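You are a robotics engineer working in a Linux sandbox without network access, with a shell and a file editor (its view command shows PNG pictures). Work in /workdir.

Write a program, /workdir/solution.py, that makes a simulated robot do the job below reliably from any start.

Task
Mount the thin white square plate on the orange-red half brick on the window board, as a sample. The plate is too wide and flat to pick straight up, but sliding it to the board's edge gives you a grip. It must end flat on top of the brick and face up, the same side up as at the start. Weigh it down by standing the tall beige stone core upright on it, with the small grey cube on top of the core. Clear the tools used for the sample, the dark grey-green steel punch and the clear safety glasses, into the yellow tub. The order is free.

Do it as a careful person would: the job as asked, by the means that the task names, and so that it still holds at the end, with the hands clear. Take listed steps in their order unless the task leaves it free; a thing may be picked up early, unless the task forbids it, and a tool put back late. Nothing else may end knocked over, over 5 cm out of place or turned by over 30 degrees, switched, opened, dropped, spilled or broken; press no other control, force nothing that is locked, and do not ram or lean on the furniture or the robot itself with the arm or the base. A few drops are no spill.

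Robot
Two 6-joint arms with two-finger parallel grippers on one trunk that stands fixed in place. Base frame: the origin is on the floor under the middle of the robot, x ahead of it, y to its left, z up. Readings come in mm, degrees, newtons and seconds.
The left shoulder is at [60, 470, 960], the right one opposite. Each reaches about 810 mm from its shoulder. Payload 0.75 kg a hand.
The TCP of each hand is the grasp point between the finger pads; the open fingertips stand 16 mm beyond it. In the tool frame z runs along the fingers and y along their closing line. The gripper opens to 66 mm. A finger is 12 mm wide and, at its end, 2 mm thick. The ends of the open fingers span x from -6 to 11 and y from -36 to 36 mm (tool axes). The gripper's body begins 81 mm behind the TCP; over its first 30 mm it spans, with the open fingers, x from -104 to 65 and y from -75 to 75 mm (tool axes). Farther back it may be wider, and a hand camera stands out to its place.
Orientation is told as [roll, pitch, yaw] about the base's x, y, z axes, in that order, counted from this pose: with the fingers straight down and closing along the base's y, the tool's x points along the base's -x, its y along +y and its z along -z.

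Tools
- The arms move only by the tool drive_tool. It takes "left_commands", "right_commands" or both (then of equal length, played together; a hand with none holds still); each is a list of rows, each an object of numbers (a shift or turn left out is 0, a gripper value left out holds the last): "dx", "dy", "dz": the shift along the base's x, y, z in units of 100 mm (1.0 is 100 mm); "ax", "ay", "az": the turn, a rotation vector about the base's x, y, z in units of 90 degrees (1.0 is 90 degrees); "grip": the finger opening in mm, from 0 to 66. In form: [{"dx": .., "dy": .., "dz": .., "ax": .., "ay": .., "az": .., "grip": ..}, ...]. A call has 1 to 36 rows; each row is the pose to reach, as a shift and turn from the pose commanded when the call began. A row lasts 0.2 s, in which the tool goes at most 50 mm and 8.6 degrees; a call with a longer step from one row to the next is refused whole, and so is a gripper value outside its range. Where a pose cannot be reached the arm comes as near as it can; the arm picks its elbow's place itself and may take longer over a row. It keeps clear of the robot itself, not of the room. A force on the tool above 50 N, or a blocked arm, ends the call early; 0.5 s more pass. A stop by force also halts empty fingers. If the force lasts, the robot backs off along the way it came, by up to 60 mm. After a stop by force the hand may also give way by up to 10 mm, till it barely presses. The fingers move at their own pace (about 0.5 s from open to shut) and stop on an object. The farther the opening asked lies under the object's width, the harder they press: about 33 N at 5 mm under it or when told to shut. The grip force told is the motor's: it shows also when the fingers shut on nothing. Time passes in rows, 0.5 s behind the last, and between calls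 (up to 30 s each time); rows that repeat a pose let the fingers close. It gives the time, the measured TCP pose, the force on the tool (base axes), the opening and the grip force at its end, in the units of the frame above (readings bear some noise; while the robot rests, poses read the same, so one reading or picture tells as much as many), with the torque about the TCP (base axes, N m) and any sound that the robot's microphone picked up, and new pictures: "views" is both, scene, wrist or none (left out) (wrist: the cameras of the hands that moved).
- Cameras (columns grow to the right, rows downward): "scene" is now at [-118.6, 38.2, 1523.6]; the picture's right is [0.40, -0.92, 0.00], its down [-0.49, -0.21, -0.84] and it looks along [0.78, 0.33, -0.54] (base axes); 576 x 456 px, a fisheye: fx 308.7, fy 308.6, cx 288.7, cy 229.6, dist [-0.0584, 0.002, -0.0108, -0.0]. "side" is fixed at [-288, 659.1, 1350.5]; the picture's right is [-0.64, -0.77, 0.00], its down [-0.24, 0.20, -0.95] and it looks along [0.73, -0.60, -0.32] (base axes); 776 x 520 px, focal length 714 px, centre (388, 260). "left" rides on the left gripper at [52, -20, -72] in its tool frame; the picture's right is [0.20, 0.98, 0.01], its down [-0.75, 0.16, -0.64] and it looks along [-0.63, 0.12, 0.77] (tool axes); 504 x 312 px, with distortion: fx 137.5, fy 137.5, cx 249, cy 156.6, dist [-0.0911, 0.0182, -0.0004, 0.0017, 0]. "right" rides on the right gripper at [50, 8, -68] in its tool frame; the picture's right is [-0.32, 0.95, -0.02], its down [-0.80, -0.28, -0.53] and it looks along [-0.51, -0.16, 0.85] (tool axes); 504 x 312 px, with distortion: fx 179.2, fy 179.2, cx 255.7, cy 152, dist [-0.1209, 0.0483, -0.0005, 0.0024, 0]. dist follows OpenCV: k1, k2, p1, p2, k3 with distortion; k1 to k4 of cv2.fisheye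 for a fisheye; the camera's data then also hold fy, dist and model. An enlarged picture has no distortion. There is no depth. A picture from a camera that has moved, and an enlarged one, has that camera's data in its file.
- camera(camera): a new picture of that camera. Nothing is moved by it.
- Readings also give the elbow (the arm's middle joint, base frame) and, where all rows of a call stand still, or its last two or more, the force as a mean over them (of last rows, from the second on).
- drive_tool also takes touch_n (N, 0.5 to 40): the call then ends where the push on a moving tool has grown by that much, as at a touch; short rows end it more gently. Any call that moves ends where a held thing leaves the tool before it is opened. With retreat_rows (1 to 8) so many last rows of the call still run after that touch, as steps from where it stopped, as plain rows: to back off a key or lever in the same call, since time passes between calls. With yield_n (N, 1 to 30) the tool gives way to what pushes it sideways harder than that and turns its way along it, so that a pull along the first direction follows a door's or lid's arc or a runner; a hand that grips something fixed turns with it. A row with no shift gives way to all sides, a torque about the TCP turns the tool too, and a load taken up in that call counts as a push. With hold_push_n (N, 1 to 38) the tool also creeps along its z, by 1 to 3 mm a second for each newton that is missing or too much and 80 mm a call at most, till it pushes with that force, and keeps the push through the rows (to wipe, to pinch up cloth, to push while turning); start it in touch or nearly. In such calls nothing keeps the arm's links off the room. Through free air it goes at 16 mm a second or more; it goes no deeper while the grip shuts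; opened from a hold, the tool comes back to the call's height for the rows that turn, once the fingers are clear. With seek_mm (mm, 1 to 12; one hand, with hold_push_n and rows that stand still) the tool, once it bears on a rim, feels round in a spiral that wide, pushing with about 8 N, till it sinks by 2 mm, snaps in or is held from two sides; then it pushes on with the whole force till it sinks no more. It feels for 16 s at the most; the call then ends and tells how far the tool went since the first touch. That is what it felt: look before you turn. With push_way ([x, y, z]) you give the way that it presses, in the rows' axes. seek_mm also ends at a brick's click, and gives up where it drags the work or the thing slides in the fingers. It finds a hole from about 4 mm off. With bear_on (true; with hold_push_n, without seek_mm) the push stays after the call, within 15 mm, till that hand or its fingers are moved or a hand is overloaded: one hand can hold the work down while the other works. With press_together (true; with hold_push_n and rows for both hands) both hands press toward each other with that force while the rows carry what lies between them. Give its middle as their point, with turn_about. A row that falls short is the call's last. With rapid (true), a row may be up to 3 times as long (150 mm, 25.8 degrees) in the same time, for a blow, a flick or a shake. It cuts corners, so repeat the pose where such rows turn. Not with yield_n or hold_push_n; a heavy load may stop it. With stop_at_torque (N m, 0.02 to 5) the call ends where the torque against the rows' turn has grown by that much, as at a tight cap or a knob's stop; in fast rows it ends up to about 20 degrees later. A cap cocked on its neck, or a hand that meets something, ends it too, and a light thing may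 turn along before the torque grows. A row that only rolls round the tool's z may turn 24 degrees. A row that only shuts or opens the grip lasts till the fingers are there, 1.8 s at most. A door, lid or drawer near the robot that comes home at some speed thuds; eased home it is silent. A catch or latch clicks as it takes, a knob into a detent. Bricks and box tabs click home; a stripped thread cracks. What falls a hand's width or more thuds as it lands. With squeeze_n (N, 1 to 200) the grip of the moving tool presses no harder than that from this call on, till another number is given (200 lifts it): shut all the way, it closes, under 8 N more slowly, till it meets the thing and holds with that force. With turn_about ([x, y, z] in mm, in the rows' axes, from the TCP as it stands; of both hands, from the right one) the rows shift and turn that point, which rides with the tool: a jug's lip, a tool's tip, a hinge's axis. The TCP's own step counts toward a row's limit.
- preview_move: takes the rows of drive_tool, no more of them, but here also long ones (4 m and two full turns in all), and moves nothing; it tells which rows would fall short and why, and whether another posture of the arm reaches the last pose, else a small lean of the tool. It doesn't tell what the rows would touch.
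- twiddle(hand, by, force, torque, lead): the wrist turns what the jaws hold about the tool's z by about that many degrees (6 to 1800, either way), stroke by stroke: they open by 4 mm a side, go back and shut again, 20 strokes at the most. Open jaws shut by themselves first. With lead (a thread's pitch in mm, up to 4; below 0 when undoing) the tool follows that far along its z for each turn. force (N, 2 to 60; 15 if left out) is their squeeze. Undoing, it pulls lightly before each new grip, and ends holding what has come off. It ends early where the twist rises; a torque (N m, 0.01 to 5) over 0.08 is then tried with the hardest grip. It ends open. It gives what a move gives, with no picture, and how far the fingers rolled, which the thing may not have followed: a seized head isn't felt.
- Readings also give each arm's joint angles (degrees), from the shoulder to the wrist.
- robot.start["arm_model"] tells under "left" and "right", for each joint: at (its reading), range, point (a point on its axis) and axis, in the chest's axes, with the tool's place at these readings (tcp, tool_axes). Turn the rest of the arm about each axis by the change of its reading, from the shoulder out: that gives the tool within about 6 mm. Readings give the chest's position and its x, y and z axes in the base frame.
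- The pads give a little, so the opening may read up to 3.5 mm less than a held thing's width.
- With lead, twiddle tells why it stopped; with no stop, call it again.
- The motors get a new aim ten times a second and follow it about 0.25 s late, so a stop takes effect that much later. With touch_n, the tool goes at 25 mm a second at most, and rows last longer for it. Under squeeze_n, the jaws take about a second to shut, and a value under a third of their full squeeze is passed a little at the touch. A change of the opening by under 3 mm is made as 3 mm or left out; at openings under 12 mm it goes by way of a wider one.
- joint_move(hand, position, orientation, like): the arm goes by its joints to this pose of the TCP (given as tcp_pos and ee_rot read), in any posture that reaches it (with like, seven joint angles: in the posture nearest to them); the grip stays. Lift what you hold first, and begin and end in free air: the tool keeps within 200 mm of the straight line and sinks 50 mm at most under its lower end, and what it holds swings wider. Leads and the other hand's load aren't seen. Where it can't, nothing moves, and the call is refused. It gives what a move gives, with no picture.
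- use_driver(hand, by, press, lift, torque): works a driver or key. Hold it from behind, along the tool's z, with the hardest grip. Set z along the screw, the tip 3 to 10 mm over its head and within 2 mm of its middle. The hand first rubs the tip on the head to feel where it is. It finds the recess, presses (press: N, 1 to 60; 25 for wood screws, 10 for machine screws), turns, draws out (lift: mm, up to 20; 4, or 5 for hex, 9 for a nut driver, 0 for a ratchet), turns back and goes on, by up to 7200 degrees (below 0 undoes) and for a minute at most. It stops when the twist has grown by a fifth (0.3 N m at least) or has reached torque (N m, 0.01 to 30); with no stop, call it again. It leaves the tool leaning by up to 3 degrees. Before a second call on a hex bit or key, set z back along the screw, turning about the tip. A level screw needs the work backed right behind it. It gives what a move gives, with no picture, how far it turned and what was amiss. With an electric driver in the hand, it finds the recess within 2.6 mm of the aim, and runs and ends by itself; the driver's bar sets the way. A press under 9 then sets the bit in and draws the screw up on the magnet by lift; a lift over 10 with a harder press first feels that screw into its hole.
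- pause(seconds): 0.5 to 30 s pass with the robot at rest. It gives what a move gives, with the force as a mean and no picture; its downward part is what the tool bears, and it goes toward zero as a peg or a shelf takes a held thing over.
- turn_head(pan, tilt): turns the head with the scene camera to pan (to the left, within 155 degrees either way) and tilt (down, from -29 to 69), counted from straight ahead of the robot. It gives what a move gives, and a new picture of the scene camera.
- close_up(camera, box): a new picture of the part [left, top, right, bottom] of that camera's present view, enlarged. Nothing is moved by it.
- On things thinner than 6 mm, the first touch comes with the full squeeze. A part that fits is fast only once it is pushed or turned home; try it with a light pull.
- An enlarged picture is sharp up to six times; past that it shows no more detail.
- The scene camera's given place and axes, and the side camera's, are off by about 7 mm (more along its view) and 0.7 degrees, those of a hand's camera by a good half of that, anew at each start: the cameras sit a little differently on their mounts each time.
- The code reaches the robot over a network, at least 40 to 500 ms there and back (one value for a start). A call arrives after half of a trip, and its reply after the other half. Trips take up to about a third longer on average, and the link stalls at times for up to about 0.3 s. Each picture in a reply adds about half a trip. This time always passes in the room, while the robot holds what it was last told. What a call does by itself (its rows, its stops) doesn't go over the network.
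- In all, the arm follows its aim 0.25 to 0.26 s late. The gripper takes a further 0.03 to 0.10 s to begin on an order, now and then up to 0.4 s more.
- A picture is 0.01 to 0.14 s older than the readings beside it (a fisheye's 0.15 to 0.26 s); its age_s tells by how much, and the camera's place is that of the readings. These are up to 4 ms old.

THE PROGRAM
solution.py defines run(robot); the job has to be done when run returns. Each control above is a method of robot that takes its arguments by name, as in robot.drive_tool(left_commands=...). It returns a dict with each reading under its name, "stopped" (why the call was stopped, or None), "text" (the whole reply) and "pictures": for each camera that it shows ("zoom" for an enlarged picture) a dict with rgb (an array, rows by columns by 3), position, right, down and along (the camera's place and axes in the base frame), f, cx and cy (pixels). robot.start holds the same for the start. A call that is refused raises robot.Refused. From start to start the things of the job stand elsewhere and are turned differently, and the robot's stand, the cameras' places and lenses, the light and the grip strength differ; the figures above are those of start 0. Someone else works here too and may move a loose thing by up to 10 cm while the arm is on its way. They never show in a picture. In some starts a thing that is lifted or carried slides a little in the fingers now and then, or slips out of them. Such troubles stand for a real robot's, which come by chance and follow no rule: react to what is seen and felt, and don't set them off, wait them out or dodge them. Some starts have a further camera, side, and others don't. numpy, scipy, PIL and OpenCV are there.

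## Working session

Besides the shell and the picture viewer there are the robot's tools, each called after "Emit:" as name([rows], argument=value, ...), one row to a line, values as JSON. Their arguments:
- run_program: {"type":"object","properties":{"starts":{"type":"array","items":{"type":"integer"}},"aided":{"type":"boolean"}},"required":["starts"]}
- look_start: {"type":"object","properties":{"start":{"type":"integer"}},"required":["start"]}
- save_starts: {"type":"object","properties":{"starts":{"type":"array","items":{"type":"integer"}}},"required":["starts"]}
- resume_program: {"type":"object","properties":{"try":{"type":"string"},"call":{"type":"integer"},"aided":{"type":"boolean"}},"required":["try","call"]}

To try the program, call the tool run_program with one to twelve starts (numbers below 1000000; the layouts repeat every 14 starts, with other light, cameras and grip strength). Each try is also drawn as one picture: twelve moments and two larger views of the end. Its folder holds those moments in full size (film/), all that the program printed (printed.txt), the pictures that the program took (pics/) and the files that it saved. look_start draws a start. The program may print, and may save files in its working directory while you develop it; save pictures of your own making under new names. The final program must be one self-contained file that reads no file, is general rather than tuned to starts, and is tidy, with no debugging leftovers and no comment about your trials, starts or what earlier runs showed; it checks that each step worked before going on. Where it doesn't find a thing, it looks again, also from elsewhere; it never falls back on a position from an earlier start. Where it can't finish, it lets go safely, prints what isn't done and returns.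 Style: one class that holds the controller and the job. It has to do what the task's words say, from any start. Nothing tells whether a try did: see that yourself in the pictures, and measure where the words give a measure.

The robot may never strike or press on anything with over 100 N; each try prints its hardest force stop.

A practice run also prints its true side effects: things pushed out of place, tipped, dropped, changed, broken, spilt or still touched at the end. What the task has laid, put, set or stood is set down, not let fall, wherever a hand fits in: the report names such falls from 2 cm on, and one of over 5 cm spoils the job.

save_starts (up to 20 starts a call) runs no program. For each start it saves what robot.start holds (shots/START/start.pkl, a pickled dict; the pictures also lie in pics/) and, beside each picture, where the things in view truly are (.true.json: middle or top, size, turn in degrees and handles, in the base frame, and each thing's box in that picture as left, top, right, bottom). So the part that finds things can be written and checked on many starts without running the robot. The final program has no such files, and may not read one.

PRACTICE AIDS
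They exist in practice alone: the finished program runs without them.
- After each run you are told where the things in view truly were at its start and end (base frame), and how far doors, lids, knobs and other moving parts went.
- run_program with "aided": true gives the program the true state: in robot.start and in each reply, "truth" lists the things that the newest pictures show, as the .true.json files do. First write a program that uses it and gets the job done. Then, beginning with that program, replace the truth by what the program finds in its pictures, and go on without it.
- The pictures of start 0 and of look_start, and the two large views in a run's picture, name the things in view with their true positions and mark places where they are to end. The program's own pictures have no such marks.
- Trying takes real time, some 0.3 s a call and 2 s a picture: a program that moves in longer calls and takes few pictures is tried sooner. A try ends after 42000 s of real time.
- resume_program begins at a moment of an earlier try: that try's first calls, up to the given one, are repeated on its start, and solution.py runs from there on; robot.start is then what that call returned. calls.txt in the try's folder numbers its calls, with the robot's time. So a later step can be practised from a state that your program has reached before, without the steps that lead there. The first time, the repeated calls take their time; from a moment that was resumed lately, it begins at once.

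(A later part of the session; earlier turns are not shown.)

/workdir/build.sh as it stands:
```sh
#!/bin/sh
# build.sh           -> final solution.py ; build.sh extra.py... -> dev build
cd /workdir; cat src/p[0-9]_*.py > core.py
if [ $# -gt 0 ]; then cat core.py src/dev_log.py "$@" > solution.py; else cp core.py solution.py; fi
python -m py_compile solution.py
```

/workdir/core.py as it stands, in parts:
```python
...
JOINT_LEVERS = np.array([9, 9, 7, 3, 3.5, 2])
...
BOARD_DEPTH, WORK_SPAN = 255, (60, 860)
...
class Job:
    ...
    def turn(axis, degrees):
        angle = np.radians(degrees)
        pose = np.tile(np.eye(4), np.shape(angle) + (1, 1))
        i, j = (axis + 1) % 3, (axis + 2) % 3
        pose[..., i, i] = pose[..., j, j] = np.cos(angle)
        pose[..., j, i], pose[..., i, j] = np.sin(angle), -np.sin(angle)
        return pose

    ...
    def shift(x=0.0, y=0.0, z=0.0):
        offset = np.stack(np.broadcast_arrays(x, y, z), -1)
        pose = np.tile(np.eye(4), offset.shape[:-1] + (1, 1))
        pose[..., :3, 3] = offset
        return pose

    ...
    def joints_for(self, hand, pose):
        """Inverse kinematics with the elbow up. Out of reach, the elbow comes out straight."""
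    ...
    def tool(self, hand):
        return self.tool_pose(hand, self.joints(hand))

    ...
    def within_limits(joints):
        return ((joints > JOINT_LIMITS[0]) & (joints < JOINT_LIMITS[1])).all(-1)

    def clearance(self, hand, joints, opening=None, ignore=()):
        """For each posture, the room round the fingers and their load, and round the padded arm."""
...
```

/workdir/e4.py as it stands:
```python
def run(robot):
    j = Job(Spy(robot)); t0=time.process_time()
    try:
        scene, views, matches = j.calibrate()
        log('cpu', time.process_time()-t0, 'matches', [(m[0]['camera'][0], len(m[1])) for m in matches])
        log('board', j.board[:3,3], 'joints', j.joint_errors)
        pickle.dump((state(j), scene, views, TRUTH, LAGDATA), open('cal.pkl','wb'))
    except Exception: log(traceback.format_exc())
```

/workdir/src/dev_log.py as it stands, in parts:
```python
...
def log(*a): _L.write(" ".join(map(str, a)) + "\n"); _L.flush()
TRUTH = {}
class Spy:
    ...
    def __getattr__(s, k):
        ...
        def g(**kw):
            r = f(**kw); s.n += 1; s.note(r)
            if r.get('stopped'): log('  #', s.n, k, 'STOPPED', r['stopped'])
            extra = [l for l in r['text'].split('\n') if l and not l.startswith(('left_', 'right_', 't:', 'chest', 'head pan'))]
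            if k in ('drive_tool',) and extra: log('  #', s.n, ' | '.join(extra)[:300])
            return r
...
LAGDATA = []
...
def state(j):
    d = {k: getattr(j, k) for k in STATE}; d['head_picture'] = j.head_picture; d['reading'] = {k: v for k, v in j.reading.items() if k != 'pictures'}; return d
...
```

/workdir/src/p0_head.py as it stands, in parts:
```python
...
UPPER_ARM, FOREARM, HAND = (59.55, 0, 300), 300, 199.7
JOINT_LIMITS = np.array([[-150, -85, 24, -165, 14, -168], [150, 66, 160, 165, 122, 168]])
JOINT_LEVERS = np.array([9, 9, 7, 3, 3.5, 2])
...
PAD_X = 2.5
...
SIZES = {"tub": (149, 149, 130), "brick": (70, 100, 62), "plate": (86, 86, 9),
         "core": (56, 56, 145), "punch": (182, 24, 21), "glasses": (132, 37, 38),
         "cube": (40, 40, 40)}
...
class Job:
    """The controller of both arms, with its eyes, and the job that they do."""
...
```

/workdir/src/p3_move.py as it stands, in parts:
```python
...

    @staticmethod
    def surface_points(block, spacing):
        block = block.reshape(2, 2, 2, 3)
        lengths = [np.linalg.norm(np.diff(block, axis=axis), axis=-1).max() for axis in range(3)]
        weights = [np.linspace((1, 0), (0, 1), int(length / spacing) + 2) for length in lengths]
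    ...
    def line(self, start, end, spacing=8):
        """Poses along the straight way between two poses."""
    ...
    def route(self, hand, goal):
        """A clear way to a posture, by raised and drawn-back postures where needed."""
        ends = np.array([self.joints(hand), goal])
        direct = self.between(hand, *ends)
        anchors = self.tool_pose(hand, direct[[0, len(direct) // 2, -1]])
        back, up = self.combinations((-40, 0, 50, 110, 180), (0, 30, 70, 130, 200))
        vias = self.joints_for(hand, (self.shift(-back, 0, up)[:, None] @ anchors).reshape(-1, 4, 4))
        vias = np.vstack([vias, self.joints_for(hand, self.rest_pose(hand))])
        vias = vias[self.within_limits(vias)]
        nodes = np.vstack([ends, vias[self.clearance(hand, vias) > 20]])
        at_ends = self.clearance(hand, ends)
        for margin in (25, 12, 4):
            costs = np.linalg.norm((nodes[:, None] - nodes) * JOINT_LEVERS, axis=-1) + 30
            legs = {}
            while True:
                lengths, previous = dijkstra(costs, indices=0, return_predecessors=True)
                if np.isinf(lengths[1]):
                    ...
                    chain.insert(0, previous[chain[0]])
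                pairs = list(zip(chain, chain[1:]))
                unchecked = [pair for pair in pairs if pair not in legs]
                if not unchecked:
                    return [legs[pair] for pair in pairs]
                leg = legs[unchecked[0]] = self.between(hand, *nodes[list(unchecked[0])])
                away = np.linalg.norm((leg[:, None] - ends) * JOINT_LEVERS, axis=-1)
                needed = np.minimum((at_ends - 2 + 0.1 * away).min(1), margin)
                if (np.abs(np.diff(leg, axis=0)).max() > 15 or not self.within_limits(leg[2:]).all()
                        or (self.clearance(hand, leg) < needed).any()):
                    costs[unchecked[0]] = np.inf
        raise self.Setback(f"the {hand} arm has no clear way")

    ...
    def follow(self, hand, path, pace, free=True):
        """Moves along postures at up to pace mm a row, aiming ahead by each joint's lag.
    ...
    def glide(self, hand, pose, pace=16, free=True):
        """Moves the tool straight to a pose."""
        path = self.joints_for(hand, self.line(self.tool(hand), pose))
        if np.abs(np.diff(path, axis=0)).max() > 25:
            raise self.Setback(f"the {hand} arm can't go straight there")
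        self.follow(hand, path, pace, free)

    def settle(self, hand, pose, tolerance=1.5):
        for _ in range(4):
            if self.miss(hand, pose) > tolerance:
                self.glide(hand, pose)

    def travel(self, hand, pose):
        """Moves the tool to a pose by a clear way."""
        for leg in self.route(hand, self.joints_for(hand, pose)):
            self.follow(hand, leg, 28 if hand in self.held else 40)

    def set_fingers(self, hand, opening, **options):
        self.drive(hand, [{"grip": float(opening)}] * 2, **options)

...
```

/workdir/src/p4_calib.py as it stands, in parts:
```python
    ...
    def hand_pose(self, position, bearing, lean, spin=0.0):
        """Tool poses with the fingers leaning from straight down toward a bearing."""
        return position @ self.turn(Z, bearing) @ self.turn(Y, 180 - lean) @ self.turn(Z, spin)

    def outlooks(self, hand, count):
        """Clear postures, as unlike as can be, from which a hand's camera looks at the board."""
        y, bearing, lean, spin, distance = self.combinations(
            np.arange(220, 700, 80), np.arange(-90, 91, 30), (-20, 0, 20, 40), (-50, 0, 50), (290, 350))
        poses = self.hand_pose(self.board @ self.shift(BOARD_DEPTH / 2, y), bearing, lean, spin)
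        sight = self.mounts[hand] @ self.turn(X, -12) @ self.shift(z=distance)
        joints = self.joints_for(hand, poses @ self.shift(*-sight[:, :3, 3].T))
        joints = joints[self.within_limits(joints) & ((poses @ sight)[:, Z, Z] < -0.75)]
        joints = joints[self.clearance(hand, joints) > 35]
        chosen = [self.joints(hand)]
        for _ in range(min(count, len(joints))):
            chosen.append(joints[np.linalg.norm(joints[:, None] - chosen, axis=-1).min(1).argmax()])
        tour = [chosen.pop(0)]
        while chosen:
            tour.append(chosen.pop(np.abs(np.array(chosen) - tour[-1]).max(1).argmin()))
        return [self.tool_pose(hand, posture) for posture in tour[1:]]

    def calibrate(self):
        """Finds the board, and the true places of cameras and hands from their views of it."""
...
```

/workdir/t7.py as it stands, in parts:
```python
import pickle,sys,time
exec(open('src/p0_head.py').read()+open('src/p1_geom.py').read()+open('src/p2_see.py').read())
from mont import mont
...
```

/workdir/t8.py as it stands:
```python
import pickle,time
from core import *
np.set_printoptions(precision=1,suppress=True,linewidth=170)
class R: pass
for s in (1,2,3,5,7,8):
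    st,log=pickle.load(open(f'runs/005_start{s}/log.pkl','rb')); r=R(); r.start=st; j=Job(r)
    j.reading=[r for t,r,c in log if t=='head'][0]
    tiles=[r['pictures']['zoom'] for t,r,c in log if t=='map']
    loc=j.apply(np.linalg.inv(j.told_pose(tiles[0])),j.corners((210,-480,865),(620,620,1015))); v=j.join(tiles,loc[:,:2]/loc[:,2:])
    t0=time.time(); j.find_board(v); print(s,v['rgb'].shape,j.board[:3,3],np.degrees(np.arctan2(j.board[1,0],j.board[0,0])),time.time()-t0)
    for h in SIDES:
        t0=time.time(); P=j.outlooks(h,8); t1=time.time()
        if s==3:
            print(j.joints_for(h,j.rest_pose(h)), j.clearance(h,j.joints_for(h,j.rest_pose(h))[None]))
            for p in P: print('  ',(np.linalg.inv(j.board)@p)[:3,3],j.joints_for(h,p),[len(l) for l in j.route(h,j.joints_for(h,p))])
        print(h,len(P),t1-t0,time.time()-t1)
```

View /workdir/runs/007_start3/film.png

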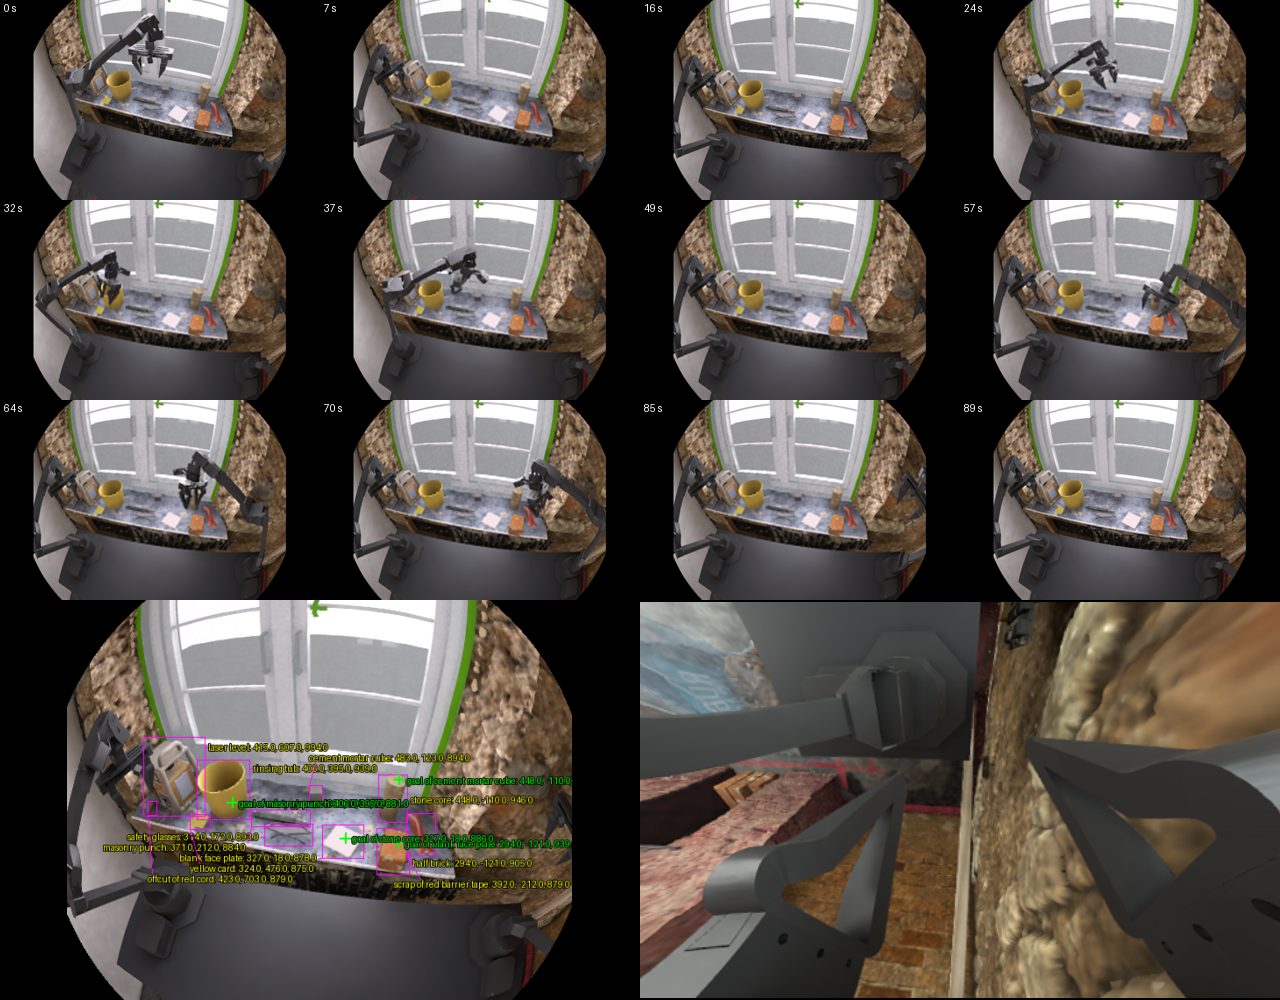

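```bash
cd /workdir && python - <<'EOF'
s=open('src/p4_calib.py').read()
a=s.index("        y, bearing, lean, spin, distance ="); b=s.index("        tour = [chosen.pop(0)]")
s=s[:a]+'''        ranges = np.array([(150, 700), (-100, 100), (-20, 65), (-130, 130), (260, 400)])
        y, bearing, lean, spin, distance = np.random.default_rng(0).uniform(*ranges.T, (12000, 5)).T
        poses = self.hand_pose(self.board @ self.shift(BOARD_DEPTH / 2, y), bearing, lean, spin)
        sight = self.mounts[hand] @ self.turn(X, -6) @ self.shift(z=distance)
        joints = self.joints_for(hand, poses @ self.shift(*-sight[:, :3, 3].T))
        merit = -(poses @ sight)[:, Z, Z] - 0.5
        usable = self.within_limits(joints) & (merit > 0.1)
        usable[usable] = self.clearance(hand, joints[usable]) > 35
        joints, merit, chosen = joints[usable], merit[usable], [self.joints(hand)]
        for _ in range(min(count, len(joints))):
            novelty = np.linalg.norm((joints[:, None] - chosen) * JOINT_LEVERS, axis=-1).min(1)
            chosen.append(joints[np.argmax(novelty * np.sqrt(merit))])
'''+s[b:]
open('src/p4_calib.py','w').write(s)
s=open('src/dev_log.py').read()
s=s.replace("'chest', 'head pan'))]","'chest', 'head pan')) and 'joints allow' not in l]")
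open('src/dev_log.py','w').write(s)
EOF
./build.sh e4.py; python t8.py | sed -n 7,27p
```

```text
3 (844, 2112, 3) [ 256.2 -290.   865. ] -1.4629115846006795 0.13065767288208008
[ -0.  -44.6 108.   -0.  116.6  70. ] [40.]
   [  9.1 483.7 244.4] [ 46.2   9.   70.9  11.  114.6  12.6] [67]
   [-69.7 618.2 239.4] [ -1.1 -60.  138.5  47.8  75.3  49.4] [120]
   [ 40.1 557.7 267.6] [ 33.5 -26.8 108.3  10.   66.1 107.3] [64]
   [-37.1 229.6 219. ] [ 83.5  14.9  79.2 -40.6  53.1 167.9] [86]
   [125.6 331.9 261. ] [ 54.1  33.   30.1  -4.3  98.7 141.3] [114]
   [100.9 767.9 266.8] [ 11.3  -7.7  87.3 -20.1 101.  -94.8] [84]
   [ 16.2 257.3 256.2] [  83.9   25.3   60.6  -56.4   80.  -157.4] [97]
   [-21.3 336.7 212.9] [  76.7   -8.7  116.3  -60.3   28.  -164.2] [79]
left 8 0.12839150428771973 0.14197111129760742
[  0.  -44.6 108.   -0.  116.6  70. ] [40.]
   [ -8.6 160.4 223.7] [ 63.3  16.8  63.3  -5.7 114.   -0.1] [65]
   [-65.6 299.  179.6] [ 88.3  48.8  27.6 -46.4 121.  -24.1] [109]
   [ 23.7 379.4 226.6] [63.5 37.6 32.3 12.9 82.6 99.1] [112]
   [ 14.2 300.8 251.8] [ 66.1   6.1  81.9  -1.7  48.9 125.8] [75]
   [  6.5 466.3 239.6] [ 70.1  31.1  56.4  10.2  31.4 116. ] [106]
   [-50.3 265.7 175.7] [ 76.9  -5.4 118.6 -55.7  16.8 165.7] [38, 47]
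   [-25.  251.5 233.9] [  83.7   -4.   107.3  -63.1   46.6 -156.6] [70]
   [ 56.4 323.2 230.3] [  77.8   28.    58.   -49.9   77.2 -162.1] [102]
right 8 0.06268024444580078 0.18079614639282227
```

Emit:
run_program(starts=[14,15,16,5,18,19,20,21], aided=true)

```text
start 14: the program ran to its end; ended at 128 s after 52 calls; force stops 0; side effects: none; picture: runs/008_start14/film.png
truly, at the start (base frame, mm): safety glasses middle [344.0, 154.0, 880.0], turned 96.0 degrees; rinsing tub middle [445.0, 423.0, 926.0], turned 28.0 degrees; masonry punch middle [404.0, 220.0, 871.0], turned -83.0 degrees; blank face plate middle [518.0, 65.0, 865.0], turned -113.0 degrees; half brick middle [387.0, -49.0, 892.0], turned 11.0 degrees; stone core middle [559.0, -54.0, 933.0], turned 47.0 degrees; cement mortar cube middle [481.0, 289.0, 881.0], turned 73.0 degrees; yellow card middle [314.0, 513.0, 862.0], its own corners [[286.0, 537.0, 861.0], [293.0, 483.0, 861.0], [342.0, 489.0, 861.0], [336.0, 543.0, 861.0]], 100% lying open
truly, at the end (base frame, mm): safety glasses middle [344.0, 154.0, 880.0], turned 96.0 degrees; rinsing tub middle [445.0, 423.0, 926.0], turned 28.0 degrees; masonry punch middle [404.0, 220.0, 871.0], turned -83.0 degrees; blank face plate middle [518.0, 65.0, 865.0], turned -113.0 degrees; half brick middle [387.0, -49.0, 892.0], turned 11.0 degrees; stone core middle [559.0, -54.0, 933.0], turned 47.0 degrees; cement mortar cube middle [481.0, 289.0, 881.0], turned 73.0 degrees; yellow card middle [314.0, 513.0, 862.0], its own corners [[286.0, 537.0, 861.0], [293.0, 483.0, 861.0], [342.0, 489.0, 861.0], [336.0, 543.0, 861.0]], 100% lying open; laser level power button middle [317.0, 666.0, 903.0], slid to -0.0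 (shut 0.0, open 3.0); laser level middle [384.0, 657.0, 981.0], turned -97.0 degrees; offcut of red cord middle [323.0, 763.0, 866.0]
truly, parts that move: laser level head turns from 0 (shut) to 360 (open) degrees: 0 at the start, 0 to 0 on the way, 0 at the end; laser level power button slides from 0 (shut) to 3 (open) mm: -0 at the start, -0 to -0 on the way, -0 at the end; front window right casement turns from 0 (shut) to 75 (open) degrees: 0 at the start, 0 to 0 on the way, 0 at the end; front window left casement turns from 0 (shut) to 75 (open) degrees: 0 at the start, 0 to 0 on the way, 0 at the end

start 15: the program ran to its end; ended at 130 s after 54 calls; force stops 0; side effects: none; picture: runs/008_start15/film.png
truly, at the start (base frame, mm): safety glasses middle [396.0, 186.0, 884.0], turned 80.0 degrees; rinsing tub middle [529.0, 323.0, 930.0], turned -107.0 degrees; masonry punch middle [452.0, 172.0, 876.0], turned -92.0 degrees; blank face plate middle [405.0, 6.0, 870.0], turned 151.0 degrees; half brick middle [401.0, -122.0, 896.0], turned -1.0 degrees; stone core middle [521.0, -89.0, 938.0], turned -143.0 degrees; cement mortar cube middle [557.0, 64.0, 885.0], turned -24.0 degrees; scrap of red barrier tape middle [494.0, -219.0, 871.0], its own corners [[413.0, -211.0, 865.0], [425.0, -261.0, 869.0], [574.0, -227.0, 868.0], [563.0, -179.0, 865.0]], 81% lying open
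truly, at the end (base frame, mm): safety glasses middle [396.0, 186.0, 884.0], turned 80.0 degrees; rinsing tub middle [529.0, 323.0, 930.0], turned -107.0 degrees; masonry punch middle [452.0, 172.0, 876.0], turned -92.0 degrees; blank face plate middle [405.0, 6.0, 870.0], turned 151.0 degrees; half brick middle [401.0, -122.0, 896.0], turned -1.0 degrees; stone core middle [521.0, -89.0, 938.0], turned -143.0 degrees; cement mortar cube middle [557.0, 64.0, 885.0], turned -24.0 degrees; yellow card middle [414.0, 468.0, 866.0], its own corners [[390.0, 496.0, 865.0], [388.0, 441.0, 865.0], [438.0, 440.0, 865.0], [440.0, 495.0, 866.0]], 100% lying open; laser level middle [503.0, 601.0, 986.0], turned -105.0 degrees
truly, parts that move: laser level head turns from 0 (shut) to 360 (open) degrees: 0 at the start, 0 to 0 on the way, 0 at the end; laser level power button slides from 0 (shut) to 3 (open) mm: -0 at the start, -0 to -0 on the way, -0 at the end; front window right casement turns from 0 (shut) to 75 (open) degrees: 0 at the start, 0 to 0 on the way, 0 at the end

start 16: the program ran to its end; ended at 126 s after 52 calls; force stops 0; side effects: none; picture: runs/008_start16/film.png
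truly, at the start (base frame, mm): safety glasses middle [384.0, 218.0, 876.0], turned -112.0 degrees; rinsing tub middle [515.0, 309.0, 922.0], turned -99.0 degrees; masonry punch middle [428.0, 149.0, 867.0], turned -112.0 degrees; blank face plate middle [489.0, -25.0, 862.0], turned -85.0 degrees; half brick middle [368.0, -117.0, 888.0], turned 167.0 degrees; stone core middle [475.0, -135.0, 929.0], turned -166.0 degrees; cement mortar cube middle [554.0, 79.0, 877.0], turned 101.0 degrees; scrap of red barrier tape middle [446.0, -229.0, 863.0], its own corners [[366.0, -217.0, 857.0], [375.0, -268.0, 861.0], [525.0, -242.0, 859.0], [518.0, -193.0, 857.0]], 81% lying open; yellow card middle [408.0, 461.0, 858.0], its own corners [[385.0, 490.0, 857.0], [381.0, 436.0, 857.0], [431.0, 432.0, 857.0], [435.0, 486.0, 857.0]], 100% lying open
truly, at the end (base frame, mm): safety glasses middle [384.0, 218.0, 876.0], turned -112.0 degrees; rinsing tub middle [515.0, 309.0, 922.0], turned -99.0 degrees; masonry punch middle [428.0, 149.0, 867.0], turned -112.0 degrees; blank face plate middle [489.0, -25.0, 862.0], turned -85.0 degrees; half brick middle [368.0, -117.0, 888.0], turned 167.0 degrees; stone core middle [475.0, -135.0, 929.0], turned -166.0 degrees; cement mortar cube middle [554.0, 79.0, 877.0], turned 101.0 degrees; yellow card middle [408.0, 461.0, 858.0], its own corners [[385.0, 490.0, 857.0], [381.0, 436.0, 857.0], [431.0, 432.0, 857.0], [435.0, 486.0, 857.0]], 100% lying open; laser level middle [505.0, 588.0, 978.0], turned -109.0 degrees
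truly, parts that move: laser level head turns from 0 (shut) to 360 (open) degrees: 0 at the start, 0 to 0 on the way, 0 at the end; laser level power button slides from 0 (shut) to 3 (open) mm: -0 at the start, -0 to -0 on the way, -0 at the end; front window left casement turns from 0 (shut) to 75 (open) degrees: 0 at the start, 0 to 0 on the way, 0 at the end

start 5: the program ran to its end; ended at 145 s after 53 calls; force stops 0; side effects: none; picture: runs/008_start5/film.png
truly, at the start (base frame, mm): safety glasses middle [285.0, 139.0, 889.0], turned -90.0 degrees; rinsing tub middle [403.0, 314.0, 936.0], turned -96.0 degrees; masonry punch middle [349.0, 145.0, 881.0], turned -91.0 degrees; blank face plate middle [411.0, -14.0, 875.0], turned -158.0 degrees; half brick middle [327.0, -129.0, 901.0], turned -177.0 degrees; stone core middle [416.0, -133.0, 943.0], turned -8.0 degrees; cement mortar cube middle [430.0, 83.0, 890.0], turned -95.0 degrees; front window right casement middle [591.0, -7.0, 1452.0], turned to 0.0 degrees (shut 0.0, open 75.0)
truly, at the end (base frame, mm): safety glasses middle [285.0, 139.0, 889.0], turned -90.0 degrees; rinsing tub middle [403.0, 314.0, 936.0], turned -96.0 degrees; masonry punch middle [349.0, 145.0, 881.0], turned -91.0 degrees; blank face plate middle [411.0, -14.0, 875.0], turned -158.0 degrees; half brick middle [327.0, -129.0, 901.0], turned -177.0 degrees; stone core middle [416.0, -133.0, 943.0], turned -8.0 degrees; cement mortar cube middle [430.0, 83.0, 890.0], turned -95.0 degrees; laser level middle [351.0, 580.0, 991.0], turned -101.0 degrees; yellow card middle [272.0, 441.0, 871.0], its own corners [[246.0, 468.0, 871.0], [248.0, 413.0, 871.0], [298.0, 415.0, 871.0],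 [296.0, 470.0, 871.0]], 100% lying open; offcut of red cord middle [324.0, 697.0, 875.0]; scrap of red barrier tape middle [399.0, -238.0, 876.0], its own corners [[318.0, -236.0, 871.0], [333.0, -285.0, 875.0], [479.0, -241.0, 873.0], [465.0, -193.0, 871.0]], 81% lying open
truly, parts that move: front window right casement turns from 0 (shut) to 75 (open) degrees: 0 at the start, 0 to 0 on the way, 0 at the end; laser level head turns from 0 (shut) to 360 (open) degrees: 0 at the start, 0 to 0 on the way, 0 at the end; laser level power button slides from 0 (shut) to 3 (open) mm: -0 at the start, -0 to -0 on the way, -0 at the end; front window left casement turns from 0 (shut) to 75 (open) degrees: 0 at the start, 0 to 0 on the way, 0 at the end

start 18: the program ran to its end; ended at 141 s after 52 calls; force stops 0; side effects: none; picture: runs/008_start18/film.png
truly, at the start (base frame, mm): safety glasses middle [393.0, 236.0, 892.0], turned 96.0 degrees; rinsing tub middle [518.0, 343.0, 938.0], turned -98.0 degrees; masonry punch middle [466.0, 181.0, 883.0], turned -71.0 degrees; blank face plate middle [457.0, 22.0, 877.0], turned 90.0 degrees; half brick middle [387.0, -102.0, 904.0], turned -87.0 degrees; stone core middle [505.0, -76.0, 945.0], turned 25.0 degrees; cement mortar cube middle [561.0, 205.0, 893.0], turned -90.0 degrees; long batten middle [272.0, -1017.0, 985.0], turned -92.0 degrees; yellow card middle [402.0, 485.0, 874.0], its own corners [[378.0, 513.0, 873.0], [376.0, 458.0, 873.0], [426.0, 457.0, 873.0], [428.0, 512.0, 873.0]], 100% lying open
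truly, at the end (base frame, mm): safety glasses middle [393.0, 236.0, 892.0], turned 96.0 degrees; rinsing tub middle [518.0, 343.0, 938.0], turned -98.0 degrees; masonry punch middle [466.0, 181.0, 883.0], turned -71.0 degrees; blank face plate middle [457.0, 22.0, 877.0], turned 90.0 degrees; half brick middle [387.0, -102.0, 904.0], turned -87.0 degrees; stone core middle [505.0, -76.0, 945.0], turned 25.0 degrees; cement mortar cube middle [561.0, 205.0, 893.0], turned -90.0 degrees; yellow card middle [402.0, 485.0, 874.0], its own corners [[378.0, 513.0, 873.0], [376.0, 458.0, 873.0], [426.0, 457.0, 873.0], [428.0, 512.0, 873.0]], 100% lying open; laser level head middle [497.0, 616.0, 1028.0], turned to 0.0 degrees (shut 0.0, open 360.0); laser level power button middle [427.0, 636.0, 915.0], slid to -0.0 (shut 0.0, open 3.0); laser level middle [492.0, 617.0, 993.0], turned -106.0 degrees
truly, parts that move: laser level head turns from 0 (shut) to 360 (open) degrees: 0 at the start, 0 to 0 on the way, 0 at the end; laser level power button slides from 0 (shut) to 3 (open) mm: -0 at the start, -0 to -0 on the way, -0 at the end; front window left casement turns from 0 (shut) to 75 (open) degrees: 0 at the start, 0 to 0 on the way, 0 at the end; front window right casement turns from 0 (shut) to 75 (open) degrees: 0 at the start, 0 to 0 on the way, 0 at the end

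start 19: the program ran to its end; ended at 146 s after 54 calls; force stops 0; side effects: none; picture: runs/008_start19/film.png
truly, at the start (base frame, mm): safety glasses middle [285.0, 139.0, 889.0], turned -90.0 degrees; rinsing tub middle [403.0, 314.0, 936.0], turned -96.0 degrees; masonry punch middle [349.0, 145.0, 881.0], turned -91.0 degrees; blank face plate middle [411.0, -14.0, 875.0], turned -158.0 degrees; half brick middle [327.0, -129.0, 901.0], turned -177.0 degrees; stone core middle [416.0, -133.0, 943.0], turned -8.0 degrees; cement mortar cube middle [430.0, 83.0, 890.0], turned -95.0 degrees; yellow card middle [272.0, 441.0, 871.0], its own corners [[246.0, 468.0, 871.0], [248.0, 413.0, 871.0], [298.0, 415.0, 871.0], [296.0, 470.0, 871.0]], 100% lying open; front window right casement middle [591.0, -7.0, 1452.0], turned to 0.0 degrees (shut 0.0, open 75.0); laser level head middle [356.0, 579.0, 1025.0], turned to 0.0 degrees (shut 0.0, open 360.0)
truly, at the end (base frame, mm): safety glasses middle [285.0, 139.0, 889.0], turned -90.0 degrees; rinsing tub middle [403.0, 314.0, 936.0], turned -96.0 degrees; masonry punch middle [349.0, 145.0, 881.0], turned -91.0 degrees; blank face plate middle [411.0, -14.0, 875.0], turned -158.0 degrees; half brick middle [327.0, -129.0, 901.0], turned -177.0 degrees; stone core middle [416.0, -133.0, 943.0], turned -8.0 degrees; cement mortar cube middle [430.0, 83.0, 890.0], turned -95.0 degrees; laser level middle [351.0, 580.0, 991.0], turned -101.0 degrees; laser level power button middle [285.0, 594.0, 912.0], slid to -0.0 (shut 0.0, open 3.0); yellow card middle [272.0, 441.0, 871.0], its own corners [[246.0, 468.0, 871.0], [248.0, 413.0, 871.0], [298.0, 415.0, 871.0], [296.0, 470.0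, 871.0]], 100% lying open; offcut of red cord middle [324.0, 697.0, 875.0]; scrap of red barrier tape middle [399.0, -238.0, 876.0], its own corners [[318.0, -236.0, 871.0], [333.0, -285.0, 875.0], [479.0, -241.0, 873.0], [465.0, -193.0, 871.0]], 81% lying open
truly, parts that move: front window right casement turns from 0 (shut) to 75 (open) degrees: 0 at the start, 0 to 0 on the way, 0 at the end; laser level head turns from 0 (shut) to 360 (open) degrees: 0 at the start, 0 to 0 on the way, 0 at the end; laser level power button slides from 0 (shut) to 3 (open) mm: -0 at the start, -0 to -0 on the way, -0 at the end; front window left casement turns from 0 (shut) to 75 (open) degrees: 0 at the start, 0 to 0 on the way, 0 at the end

start 20: the program ran to its end; ended at 121 s after 50 calls; force stops 0; side effects: none; picture: runs/008_start20/film.png
truly, at the start (base frame, mm): safety glasses middle [286.0, 203.0, 884.0], turned -87.0 degrees; rinsing tub middle [402.0, 402.0, 930.0], turned 82.0 degrees; masonry punch middle [370.0, 221.0, 875.0], turned -82.0 degrees; blank face plate middle [365.0, 51.0, 870.0], turned 76.0 degrees; half brick middle [350.0, -81.0, 896.0], turned -55.0 degrees; stone core middle [477.0, -25.0, 938.0], turned -134.0 degrees; cement mortar cube middle [473.0, 127.0, 885.0], turned -126.0 degrees; long batten middle [302.0, -1007.0, 978.0], turned -85.0 degrees; yellow card middle [260.0, 501.0, 866.0], its own corners [[232.0, 526.0, 865.0], [237.0, 471.0, 865.0], [287.0, 475.0, 865.0], [282.0, 530.0, 865.0]], 100% lying open; front window right casement middle [595.0, 64.0, 1447.0], turned to 0.0 degrees (shut 0.0, open 75.0)
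truly, at the end (base frame, mm): safety glasses middle [286.0, 203.0, 884.0], turned -87.0 degrees; rinsing tub middle [402.0, 402.0, 930.0], turned 82.0 degrees; masonry punch middle [370.0, 221.0, 875.0], turned -82.0 degrees; blank face plate middle [365.0, 51.0, 870.0], turned 76.0 degrees; half brick middle [350.0, -81.0, 896.0], turned -55.0 degrees; stone core middle [477.0, -25.0, 938.0], turned -134.0 degrees; cement mortar cube middle [473.0, 127.0, 885.0], turned -126.0 degrees; yellow card middle [260.0, 501.0, 866.0], its own corners [[232.0, 526.0, 865.0], [237.0, 471.0, 865.0], [287.0, 475.0, 865.0], [282.0, 530.0, 865.0]], 100% lying open; laser level middle [334.0, 642.0, 986.0], turned -99.0 degrees; laser level power button middle [267.0, 653.0, 907.0], slid to -0.0 (shut 0.0, open 3.0); scrap of red barrier tape middle [411.0, -174.0, 871.0], its own corners [[330.0, -175.0, 865.0], [347.0, -223.0, 869.0], [492.0, -174.0, 867.0], [476.0, -127.0, 865.0]], 81% lying open; offcut of red cord middle [297.0, 759.0, 870.0]
truly, parts that move: front window right casement turns from 0 (shut) to 75 (open) degrees: 0 at the start, 0 to 0 on the way, 0 at the end; laser level head turns from 0 (shut) to 360 (open) degrees: 0 at the start, 0 to 0 on the way, 0 at the end; laser level power button slides from 0 (shut) to 3 (open) mm: -0 at the start, -0 to -0 on the way, -0 at the end; front window left casement turns from 0 (shut) to 75 (open) degrees: 0 at the start, 0 to 0 on the way, 0 at the end

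start 21: the program ran to its end; ended at 86 s after 36 calls; force stops 0; side effects: none; picture: runs/008_start21/film.png
truly, at the start (base frame, mm): safety glasses middle [343.0, 227.0, 892.0], turned 74.0 degrees; rinsing tub middle [472.0, 443.0, 938.0], turned -93.0 degrees; masonry punch middle [413.0, 261.0, 883.0], turned -90.0 degrees; blank face plate middle [481.0, 97.0, 878.0], turned 76.0 degrees; half brick middle [342.0, -30.0, 904.0], turned -2.0 degrees; stone core middle [482.0, 6.0, 945.0], turned 104.0 degrees; cement mortar cube middle [528.0, 245.0, 893.0], turned 173.0 degrees; yellow card middle [363.0, 559.0, 874.0], its own corners [[339.0, 588.0, 873.0], [337.0, 533.0, 873.0], [387.0, 531.0, 873.0], [389.0, 586.0, 873.0]], 100% lying open; scrap of red barrier tape middle [434.0, -128.0, 879.0], its own corners [[353.0, -120.0, 873.0], [364.0, -170.0, 877.0], [513.0, -138.0, 875.0], [504.0, -89.0, 873.0]], 81% lying open
truly, at the end (base frame, mm): safety glasses middle [343.0, 227.0, 892.0], turned 74.0 degrees; rinsing tub middle [472.0, 443.0, 938.0], turned -93.0 degrees; masonry punch middle [413.0, 261.0, 883.0], turned -90.0 degrees; blank face plate middle [481.0, 97.0, 878.0], turned 76.0 degrees; half brick middle [342.0, -30.0, 904.0], turned -2.0 degrees; stone core middle [482.0, 6.0, 945.0], turned 104.0 degrees; cement mortar cube middle [528.0, 245.0, 893.0], turned 173.0 degrees; scrap of red barrier tape middle [434.0, -128.0, 879.0], its own corners [[353.0, -120.0, 873.0], [364.0, -170.0, 877.0], [513.0, -138.0, 875.0], [504.0, -89.0, 873.0]], 81% lying open; yellow card middle [363.0, 559.0, 874.0], its own corners [[339.0, 588.0, 873.0], [337.0, 533.0, 873.0], [387.0, 531.0, 873.0], [389.0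, 586.0, 873.0]], 100% lying open; laser level head middle [458.0, 690.0, 1028.0], turned to 0.0 degrees (shut 0.0, open 360.0); laser level middle [453.0, 691.0, 994.0], turned -106.0 degrees
truly, parts that move: laser level head turns from 0 (shut) to 360 (open) degrees: 0 at the start, 0 to 0 on the way, 0 at the end; laser level power button slides from 0 (shut) to 3 (open) mm: -0 at the start, -0 to -0 on the way, -0 at the end; front window right casement turns from 0 (shut) to 75 (open) degrees: 0 at the start, 0 to 0 on the way, 0 at the end; front window left casement turns from 0 (shut) to 75 (open) degrees: 0 at the start, 0 to 0 on the way, 0 at the end
```

```bash
cd /workdir; for d in runs/008*; do echo $d; grep -v "^   " $d/log.txt | cut -c1-260 | sed -e "s/[(),']//g"; done; grep -B4 Traceback runs/008_start21/log.txt; ls runs/008_start14 runs/008_start14/pics | head -20
```

```text
runs/008_start14
cpu 26.029337132000002 matches [l 55 l 55 l 53 l 51 l 50 l 46 l 53 l 56 r 52 r 57 r 59 r 37 r 56 r 58 r 52 r 42]
board [ 365.4 -286.   860.1] joints {left: array[ 0.   0.4 -0.4  0.4 -0.5 -2.8] right: array[-0.8  0.2 -0.2  1.6  0.2  0.4]}
runs/008_start15
cpu 27.608700412999998 matches [l 54 l 47 l 60 l 49 l 47 l 59 l 49 l 52 r 55 r 59 r 48 r 37 r 34 r 51 r 45 r 43]
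board [ 355.8 -368.   865.6] joints {left: array[-0.2  0.4 -0.7  2.8 -2.8  3.8] right: array[-2.  -0.2 -0.2  2.7  0.8 -1. ]}
runs/008_start16
cpu 28.589502758 matches [l 50 l 48 l 44 l 46 l 39 l 49 l 56 l 47 r 57 r 58 r 52 r 48 r 48 r 54 r 44 r 56]
board [ 301.4 -330.   858. ] joints {left: array[ 1.2  0.3 -0.4 -2.7 -1.7  1.3] right: array[ 0.4  0.2 -0.5 -1.8 -0.7  2.1]}
runs/008_start18
cpu 26.292413591 matches [l 52 l 40 l 48 l 49 l 58 l 46 l 50 l 60 r 51 r 45 r 51 r 53 r 58 r 53 r 57 r 41]
board [ 330.1 -314.   872.6] joints {left: array[-0.1 -0.1  0.2  0.7  0.1 -0. ] right: array[ 0.4  0.2  0.2 -1.5  0.3  1.3]}
runs/008_start19
cpu 27.929869956 matches [l 53 l 49 l 54 l 49 l 57 l 59 l 49 l 58 r 43 r 40 r 35 r 51 r 43 r 46 r 55 r 52]
board [ 263.6 -364.   871.3] joints {left: array[-0.1 -0.3  0.2  1.7 -1.8 -0.1] right: array[-0.3 -0.1 -0.1 -0.5  0.8 -2.3]}
runs/008_start20
Traceback most recent call last:
  File "solution.py" line 836 in run
  File "solution.py" line 638 in calibrate
  File "solution.py" line 518 in rest
  File "solution.py" line 491 in travel
  File "solution.py" line 407 in route
<run_path>.Job.Setback: the right arm has no clear way

runs/008_start21
Traceback most recent call last:
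  File "solution.py" line 836 in run
  File "solution.py" line 636 in calibrate
  File "solution.py" line 491 in travel
  File "solution.py" line 407 in route
<run_path>.Job.Setback: the right arm has no clear way

runs/008_start5
cpu 28.535796912000002 matches [l 51 l 49 l 50 l 50 l 44 l 53 l 48 l 59 r 48 r 50 r 43 r 47 r 55 r 47 r 27 r 45]
board [ 263.4 -364.   870.7] joints {left: array[-0.1 -0.1  0.1  1.8 -1.6  0.3] right: array[-0.2  0.  -0.1 -0.6  0.8 -2. ]}
   31 t77 r to [-177.5 -107.7  325.7] err [-0.2 -1.8  0.9] rot 0.4 q [ 67 -32  93   5 121  84] F [ -1  -7 -14] w 66.1
   32 t80 r to [-93.1 137.8 208.2] err [-4.  -0.7 -1.5] rot 0.6 q [ 68  15  68   6 104  28] F [ -7 -18  -8] w 66.1
   33 t82 r to [-43.1 139.9 208.2] err [-0.1  2.1  0.1] rot 0.9 q [ 62  20  60   5 107  23] F [-12 -19 -12] w 66.1
   35 t86 r to [-12.8 220.3 201. ] err [ 1.5  0.4 -2.8] rot 0.7 q [ 73  45  22 -27 117 -31] F [ -5 -16  -5] w 66.1
Traceback (most recent call last):
runs/008_start14:
cal.pkl
calls.txt
film
film.png
log.txt
pics
printed.txt
solution.py

runs/008_start14/pics:
000_left.json
000_left.png
000_right.json
000_right.png
000_scene.json
000_scene.png
000_side.json
000_side.png
009_scene.json
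```

```bash
cd /workdir && grep -B2 Traceback runs/008_start20/log.txt; python - <<'EOF'
s=open('src/p0_head.py').read()
s=s.replace("[[-150, -85, 24, -165, 14, -168], [150, 66, 160, 165, 122, 168]]","[[-150, -95, 17, -173, 8, -173], [150, 69, 168, 173, 125, 173]]")
open('src/p0_head.py','w').write(s)
s=open('src/p3_move.py').read()
s=s.replace('''    @staticmethod
    def within_limits(joints):
        return ((joints > JOINT_LIMITS[0]) & (joints < JOINT_LIMITS[1])).all(-1)
''','''    def leeway(self, hand, joints):
        """How far postures are from the nearest joint limit."""
        angles = joints - self.joint_errors[hand]
        return np.minimum(angles - JOINT_LIMITS[0], JOINT_LIMITS[1] - angles).min(-1)
''')
s=s.replace("vias[self.within_limits(vias)]","vias[self.leeway(hand, vias) > 4]")
s=s.replace("not self.within_limits(leg[2:]).all()","self.leeway(hand, leg).min() < 0")
open('src/p3_move.py','w').write(s)
s=open('src/p4_calib.py').read()
s=s.replace("self.within_limits(joints) & (merit > 0.1)","(self.leeway(hand, joints) > 10) & (merit > 0.1)")
open('src/p4_calib.py','w').write(s)
EOF
cat > e5.py <<'EOF'
def probe(j, hand, start, direction, far, tag):
    j.travel(hand, start); j.settle(hand, start)
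    d = j.board[:3,:3] @ np.array(direction, float); prev = start; lag0=None
    for s in np.arange(4, far, 4):
        pose = j.shift(*(d*s)) @ start
        j.follow(hand, j.joints_for(hand, j.line(prev, pose)), 16, free=False); prev = pose
        short = (pose[:3,3]-j.tool(hand)[:3,3]) @ d
        if short > 7: break
    tip = np.linalg.inv(j.board) @ j.tool(hand) @ j.shift(PAD_X,0,16)
    log('PROBE', tag, 'short %.1f' % short, 'tip', tip[:3,3])
    j.glide(hand, start)
def run(robot):
    j = Job(Spy(robot)); t0=time.process_time()
    try:
        scene, views, matches = j.calibrate()
        log('cpu', time.process_time()-t0, 'matches', [(m[0]['camera'][0], len(m[1])) for m in matches])
        log('board', j.board[:3,3], 'joints', j.joint_errors)
        pickle.dump((state(j), scene, views, TRUTH, LAGDATA), open('cal.pkl','wb'))
        j.things = {n: j.shift(*TRUTH[n]['centre']) @ j.turn(Z, TRUTH[n]['yaw']) for n in SIZES}
        j.set_fingers('left', 0)
        inv = np.linalg.inv(j.board); u = ((inv@j.things['tub'])[1,3]-165)
        for h, uu in ((60, u), (160, u), (280, u), (200, 420)):
            probe(j, 'left', j.hand_pose(j.board @ j.shift(212, uu, h), 0, 65), (1,0,0), 100, 'back')
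        probe(j, 'left', j.hand_pose(j.board @ j.shift(18, 690, 30), -20, 10), (0,0,-1), 40, 'top')
    except Exception: log(traceback.format_exc())
EOF
./build.sh e5.py
```

```text
   47 t118 r to [ 39.  315.6 231.4] err [0.9 3.5 2.9] rot 0.6 q [  80   23   66  -50   73 -162] F [ -4 -20  -6] w 66.0
   49 t121 r to [ 36.3 348.  245.4] err [-0.3  0.4 -2.1] rot 0.7 q [  84   43   32  -57   94 -159] F [ -3 -30 -10] w 66.0
Traceback (most recent call last):
```

Emit:
run_program(starts=[20,21,25], aided=true)

```text
start 20: the program ran to its end; ended at 120 s after 50 calls; force stops 0; side effects: none; picture: runs/009_start20/film.png
truly, at the start (base frame, mm): safety glasses middle [286.0, 203.0, 884.0], turned -87.0 degrees; rinsing tub middle [402.0, 402.0, 930.0], turned 82.0 degrees; masonry punch middle [370.0, 221.0, 875.0], turned -82.0 degrees; blank face plate middle [365.0, 51.0, 870.0], turned 76.0 degrees; half brick middle [350.0, -81.0, 896.0], turned -55.0 degrees; stone core middle [477.0, -25.0, 938.0], turned -134.0 degrees; cement mortar cube middle [473.0, 127.0, 885.0], turned -126.0 degrees; long batten middle [302.0, -1007.0, 978.0], turned -85.0 degrees; yellow card middle [260.0, 501.0, 866.0], its own corners [[232.0, 526.0, 865.0], [237.0, 471.0, 865.0], [287.0, 475.0, 865.0], [282.0, 530.0, 865.0]], 100% lying open; front window right casement middle [595.0, 64.0, 1447.0], turned to 0.0 degrees (shut 0.0, open 75.0)
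truly, at the end (base frame, mm): safety glasses middle [286.0, 203.0, 884.0], turned -87.0 degrees; rinsing tub middle [402.0, 402.0, 930.0], turned 82.0 degrees; masonry punch middle [370.0, 221.0, 875.0], turned -82.0 degrees; blank face plate middle [365.0, 51.0, 870.0], turned 76.0 degrees; half brick middle [350.0, -81.0, 896.0], turned -55.0 degrees; stone core middle [477.0, -25.0, 938.0], turned -134.0 degrees; cement mortar cube middle [473.0, 127.0, 885.0], turned -126.0 degrees; yellow card middle [260.0, 501.0, 866.0], its own corners [[232.0, 526.0, 865.0], [237.0, 471.0, 865.0], [287.0, 475.0, 865.0], [282.0, 530.0, 865.0]], 100% lying open; laser level middle [334.0, 642.0, 986.0], turned -99.0 degrees; laser level power button middle [267.0, 653.0, 907.0], slid to -0.0 (shut 0.0, open 3.0); scrap of red barrier tape middle [411.0, -174.0, 871.0], its own corners [[330.0, -175.0, 865.0], [347.0, -223.0, 869.0], [492.0, -174.0, 867.0], [476.0, -127.0, 865.0]], 81% lying open; offcut of red cord middle [297.0, 759.0, 870.0]
truly, parts that move: front window right casement turns from 0 (shut) to 75 (open) degrees: 0 at the start, 0 to 0 on the way, 0 at the end; laser level head turns from 0 (shut) to 360 (open) degrees: 0 at the start, 0 to 0 on the way, 0 at the end; laser level power button slides from 0 (shut) to 3 (open) mm: -0 at the start, -0 to -0 on the way, -0 at the end; front window left casement turns from 0 (shut) to 75 (open) degrees: 0 at the start, 0 to 0 on the way, 0 at the end

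start 21: the program ran to its end; ended at 183 s after 68 calls; force stops 1, the hardest at 50 N; side effects: none; picture: runs/009_start21/film.png
truly, at the start (base frame, mm): safety glasses middle [343.0, 227.0, 892.0], turned 74.0 degrees; rinsing tub middle [472.0, 443.0, 938.0], turned -93.0 degrees; masonry punch middle [413.0, 261.0, 883.0], turned -90.0 degrees; blank face plate middle [481.0, 97.0, 878.0], turned 76.0 degrees; half brick middle [342.0, -30.0, 904.0], turned -2.0 degrees; stone core middle [482.0, 6.0, 945.0], turned 104.0 degrees; cement mortar cube middle [528.0, 245.0, 893.0], turned 173.0 degrees; yellow card middle [363.0, 559.0, 874.0], its own corners [[339.0, 588.0, 873.0], [337.0, 533.0, 873.0], [387.0, 531.0, 873.0], [389.0, 586.0, 873.0]], 100% lying open; scrap of red barrier tape middle [434.0, -128.0, 879.0], its own corners [[353.0, -120.0, 873.0], [364.0, -170.0, 877.0], [513.0, -138.0, 875.0], [504.0, -89.0, 873.0]], 81% lying open
truly, at the end (base frame, mm): safety glasses middle [343.0, 227.0, 892.0], turned 74.0 degrees; rinsing tub middle [472.0, 443.0, 938.0], turned -93.0 degrees; masonry punch middle [413.0, 261.0, 883.0], turned -90.0 degrees; blank face plate middle [481.0, 97.0, 878.0], turned 76.0 degrees; half brick middle [342.0, -30.0, 904.0], turned -2.0 degrees; stone core middle [482.0, 6.0, 945.0], turned 104.0 degrees; cement mortar cube middle [528.0, 245.0, 893.0], turned 173.0 degrees; yellow card middle [363.0, 559.0, 874.0], its own corners [[339.0, 588.0, 873.0], [337.0, 533.0, 873.0], [387.0, 531.0, 873.0], [389.0, 586.0, 873.0]], 100% lying open; scrap of red barrier tape middle [434.0, -128.0, 879.0], its own corners [[353.0, -120.0, 873.0], [364.0, -170.0, 877.0], [513.0,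 -138.0, 875.0], [504.0, -89.0, 873.0]], 81% lying open; laser level middle [453.0, 691.0, 994.0], turned -106.0 degrees; laser level head middle [458.0, 690.0, 1028.0], turned to 0.0 degrees (shut 0.0, open 360.0)
truly, parts that move: laser level head turns from 0 (shut) to 360 (open) degrees: 0 at the start, 0 to 0 on the way, 0 at the end; laser level power button slides from 0 (shut) to 3 (open) mm: -0 at the start, -0 to -0 on the way, -0 at the end; front window right casement turns from 0 (shut) to 75 (open) degrees: 0 at the start, 0 to 0 on the way, 0 at the end; front window left casement turns from 0 (shut) to 75 (open) degrees: 0 at the start, 0 to 0 on the way, 0 at the end

start 25: the program ran to its end; ended at 187 s after 67 calls; force stops 1, the hardest at 50 N; side effects: none; picture: runs/009_start25/film.png
truly, at the start (base frame, mm): safety glasses middle [387.0, 214.0, 881.0], turned -96.0 degrees; rinsing tub middle [507.0, 363.0, 927.0], turned -88.0 degrees; masonry punch middle [471.0, 137.0, 872.0], turned 84.0 degrees; blank face plate middle [526.0, -28.0, 866.0], turned 109.0 degrees; half brick middle [391.0, -89.0, 893.0], turned -110.0 degrees; stone core middle [549.0, -125.0, 934.0], turned -117.0 degrees; cement mortar cube middle [550.0, 83.0, 882.0], turned 172.0 degrees; long batten middle [227.0, -1020.0, 974.0], turned -94.0 degrees
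truly, at the end (base frame, mm): safety glasses middle [387.0, 214.0, 881.0], turned -96.0 degrees; rinsing tub middle [507.0, 363.0, 927.0], turned -88.0 degrees; masonry punch middle [471.0, 137.0, 872.0], turned 84.0 degrees; blank face plate middle [526.0, -28.0, 866.0], turned 109.0 degrees; half brick middle [391.0, -89.0, 893.0], turned -110.0 degrees; stone core middle [549.0, -125.0, 934.0], turned -117.0 degrees; cement mortar cube middle [550.0, 83.0, 882.0], turned 172.0 degrees; yellow card middle [419.0, 476.0, 863.0], its own corners [[396.0, 505.0, 862.0], [392.0, 450.0, 862.0], [442.0, 447.0, 862.0], [446.0, 501.0, 862.0]], 100% lying open; laser level middle [514.0, 604.0, 982.0], turned -108.0 degrees; scrap of red barrier tape middle [464.0, -214.0, 867.0], its own corners [[385.0, -203.0, 862.0], [394.0, -253.0, 866.0], [544.0, -226.0, 864.0], [536.0, -177.0, 862.0]], 81% lying open
truly, parts that move: laser level head turns from 0 (shut) to 360 (open) degrees: 0 at the start, 0 to 0 on the way, 0 at the end; laser level power button slides from 0 (shut) to 3 (open) mm: -0 at the start, -0 to -0 on the way, -0 at the end; front window right casement turns from 0 (shut) to 75 (open) degrees: 0 at the start, 0 to 0 on the way, 0 at the end; front window left casement turns from 0 (shut) to 75 (open) degrees: 0 at the start, 0 to 0 on the way, 0 at the end
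```

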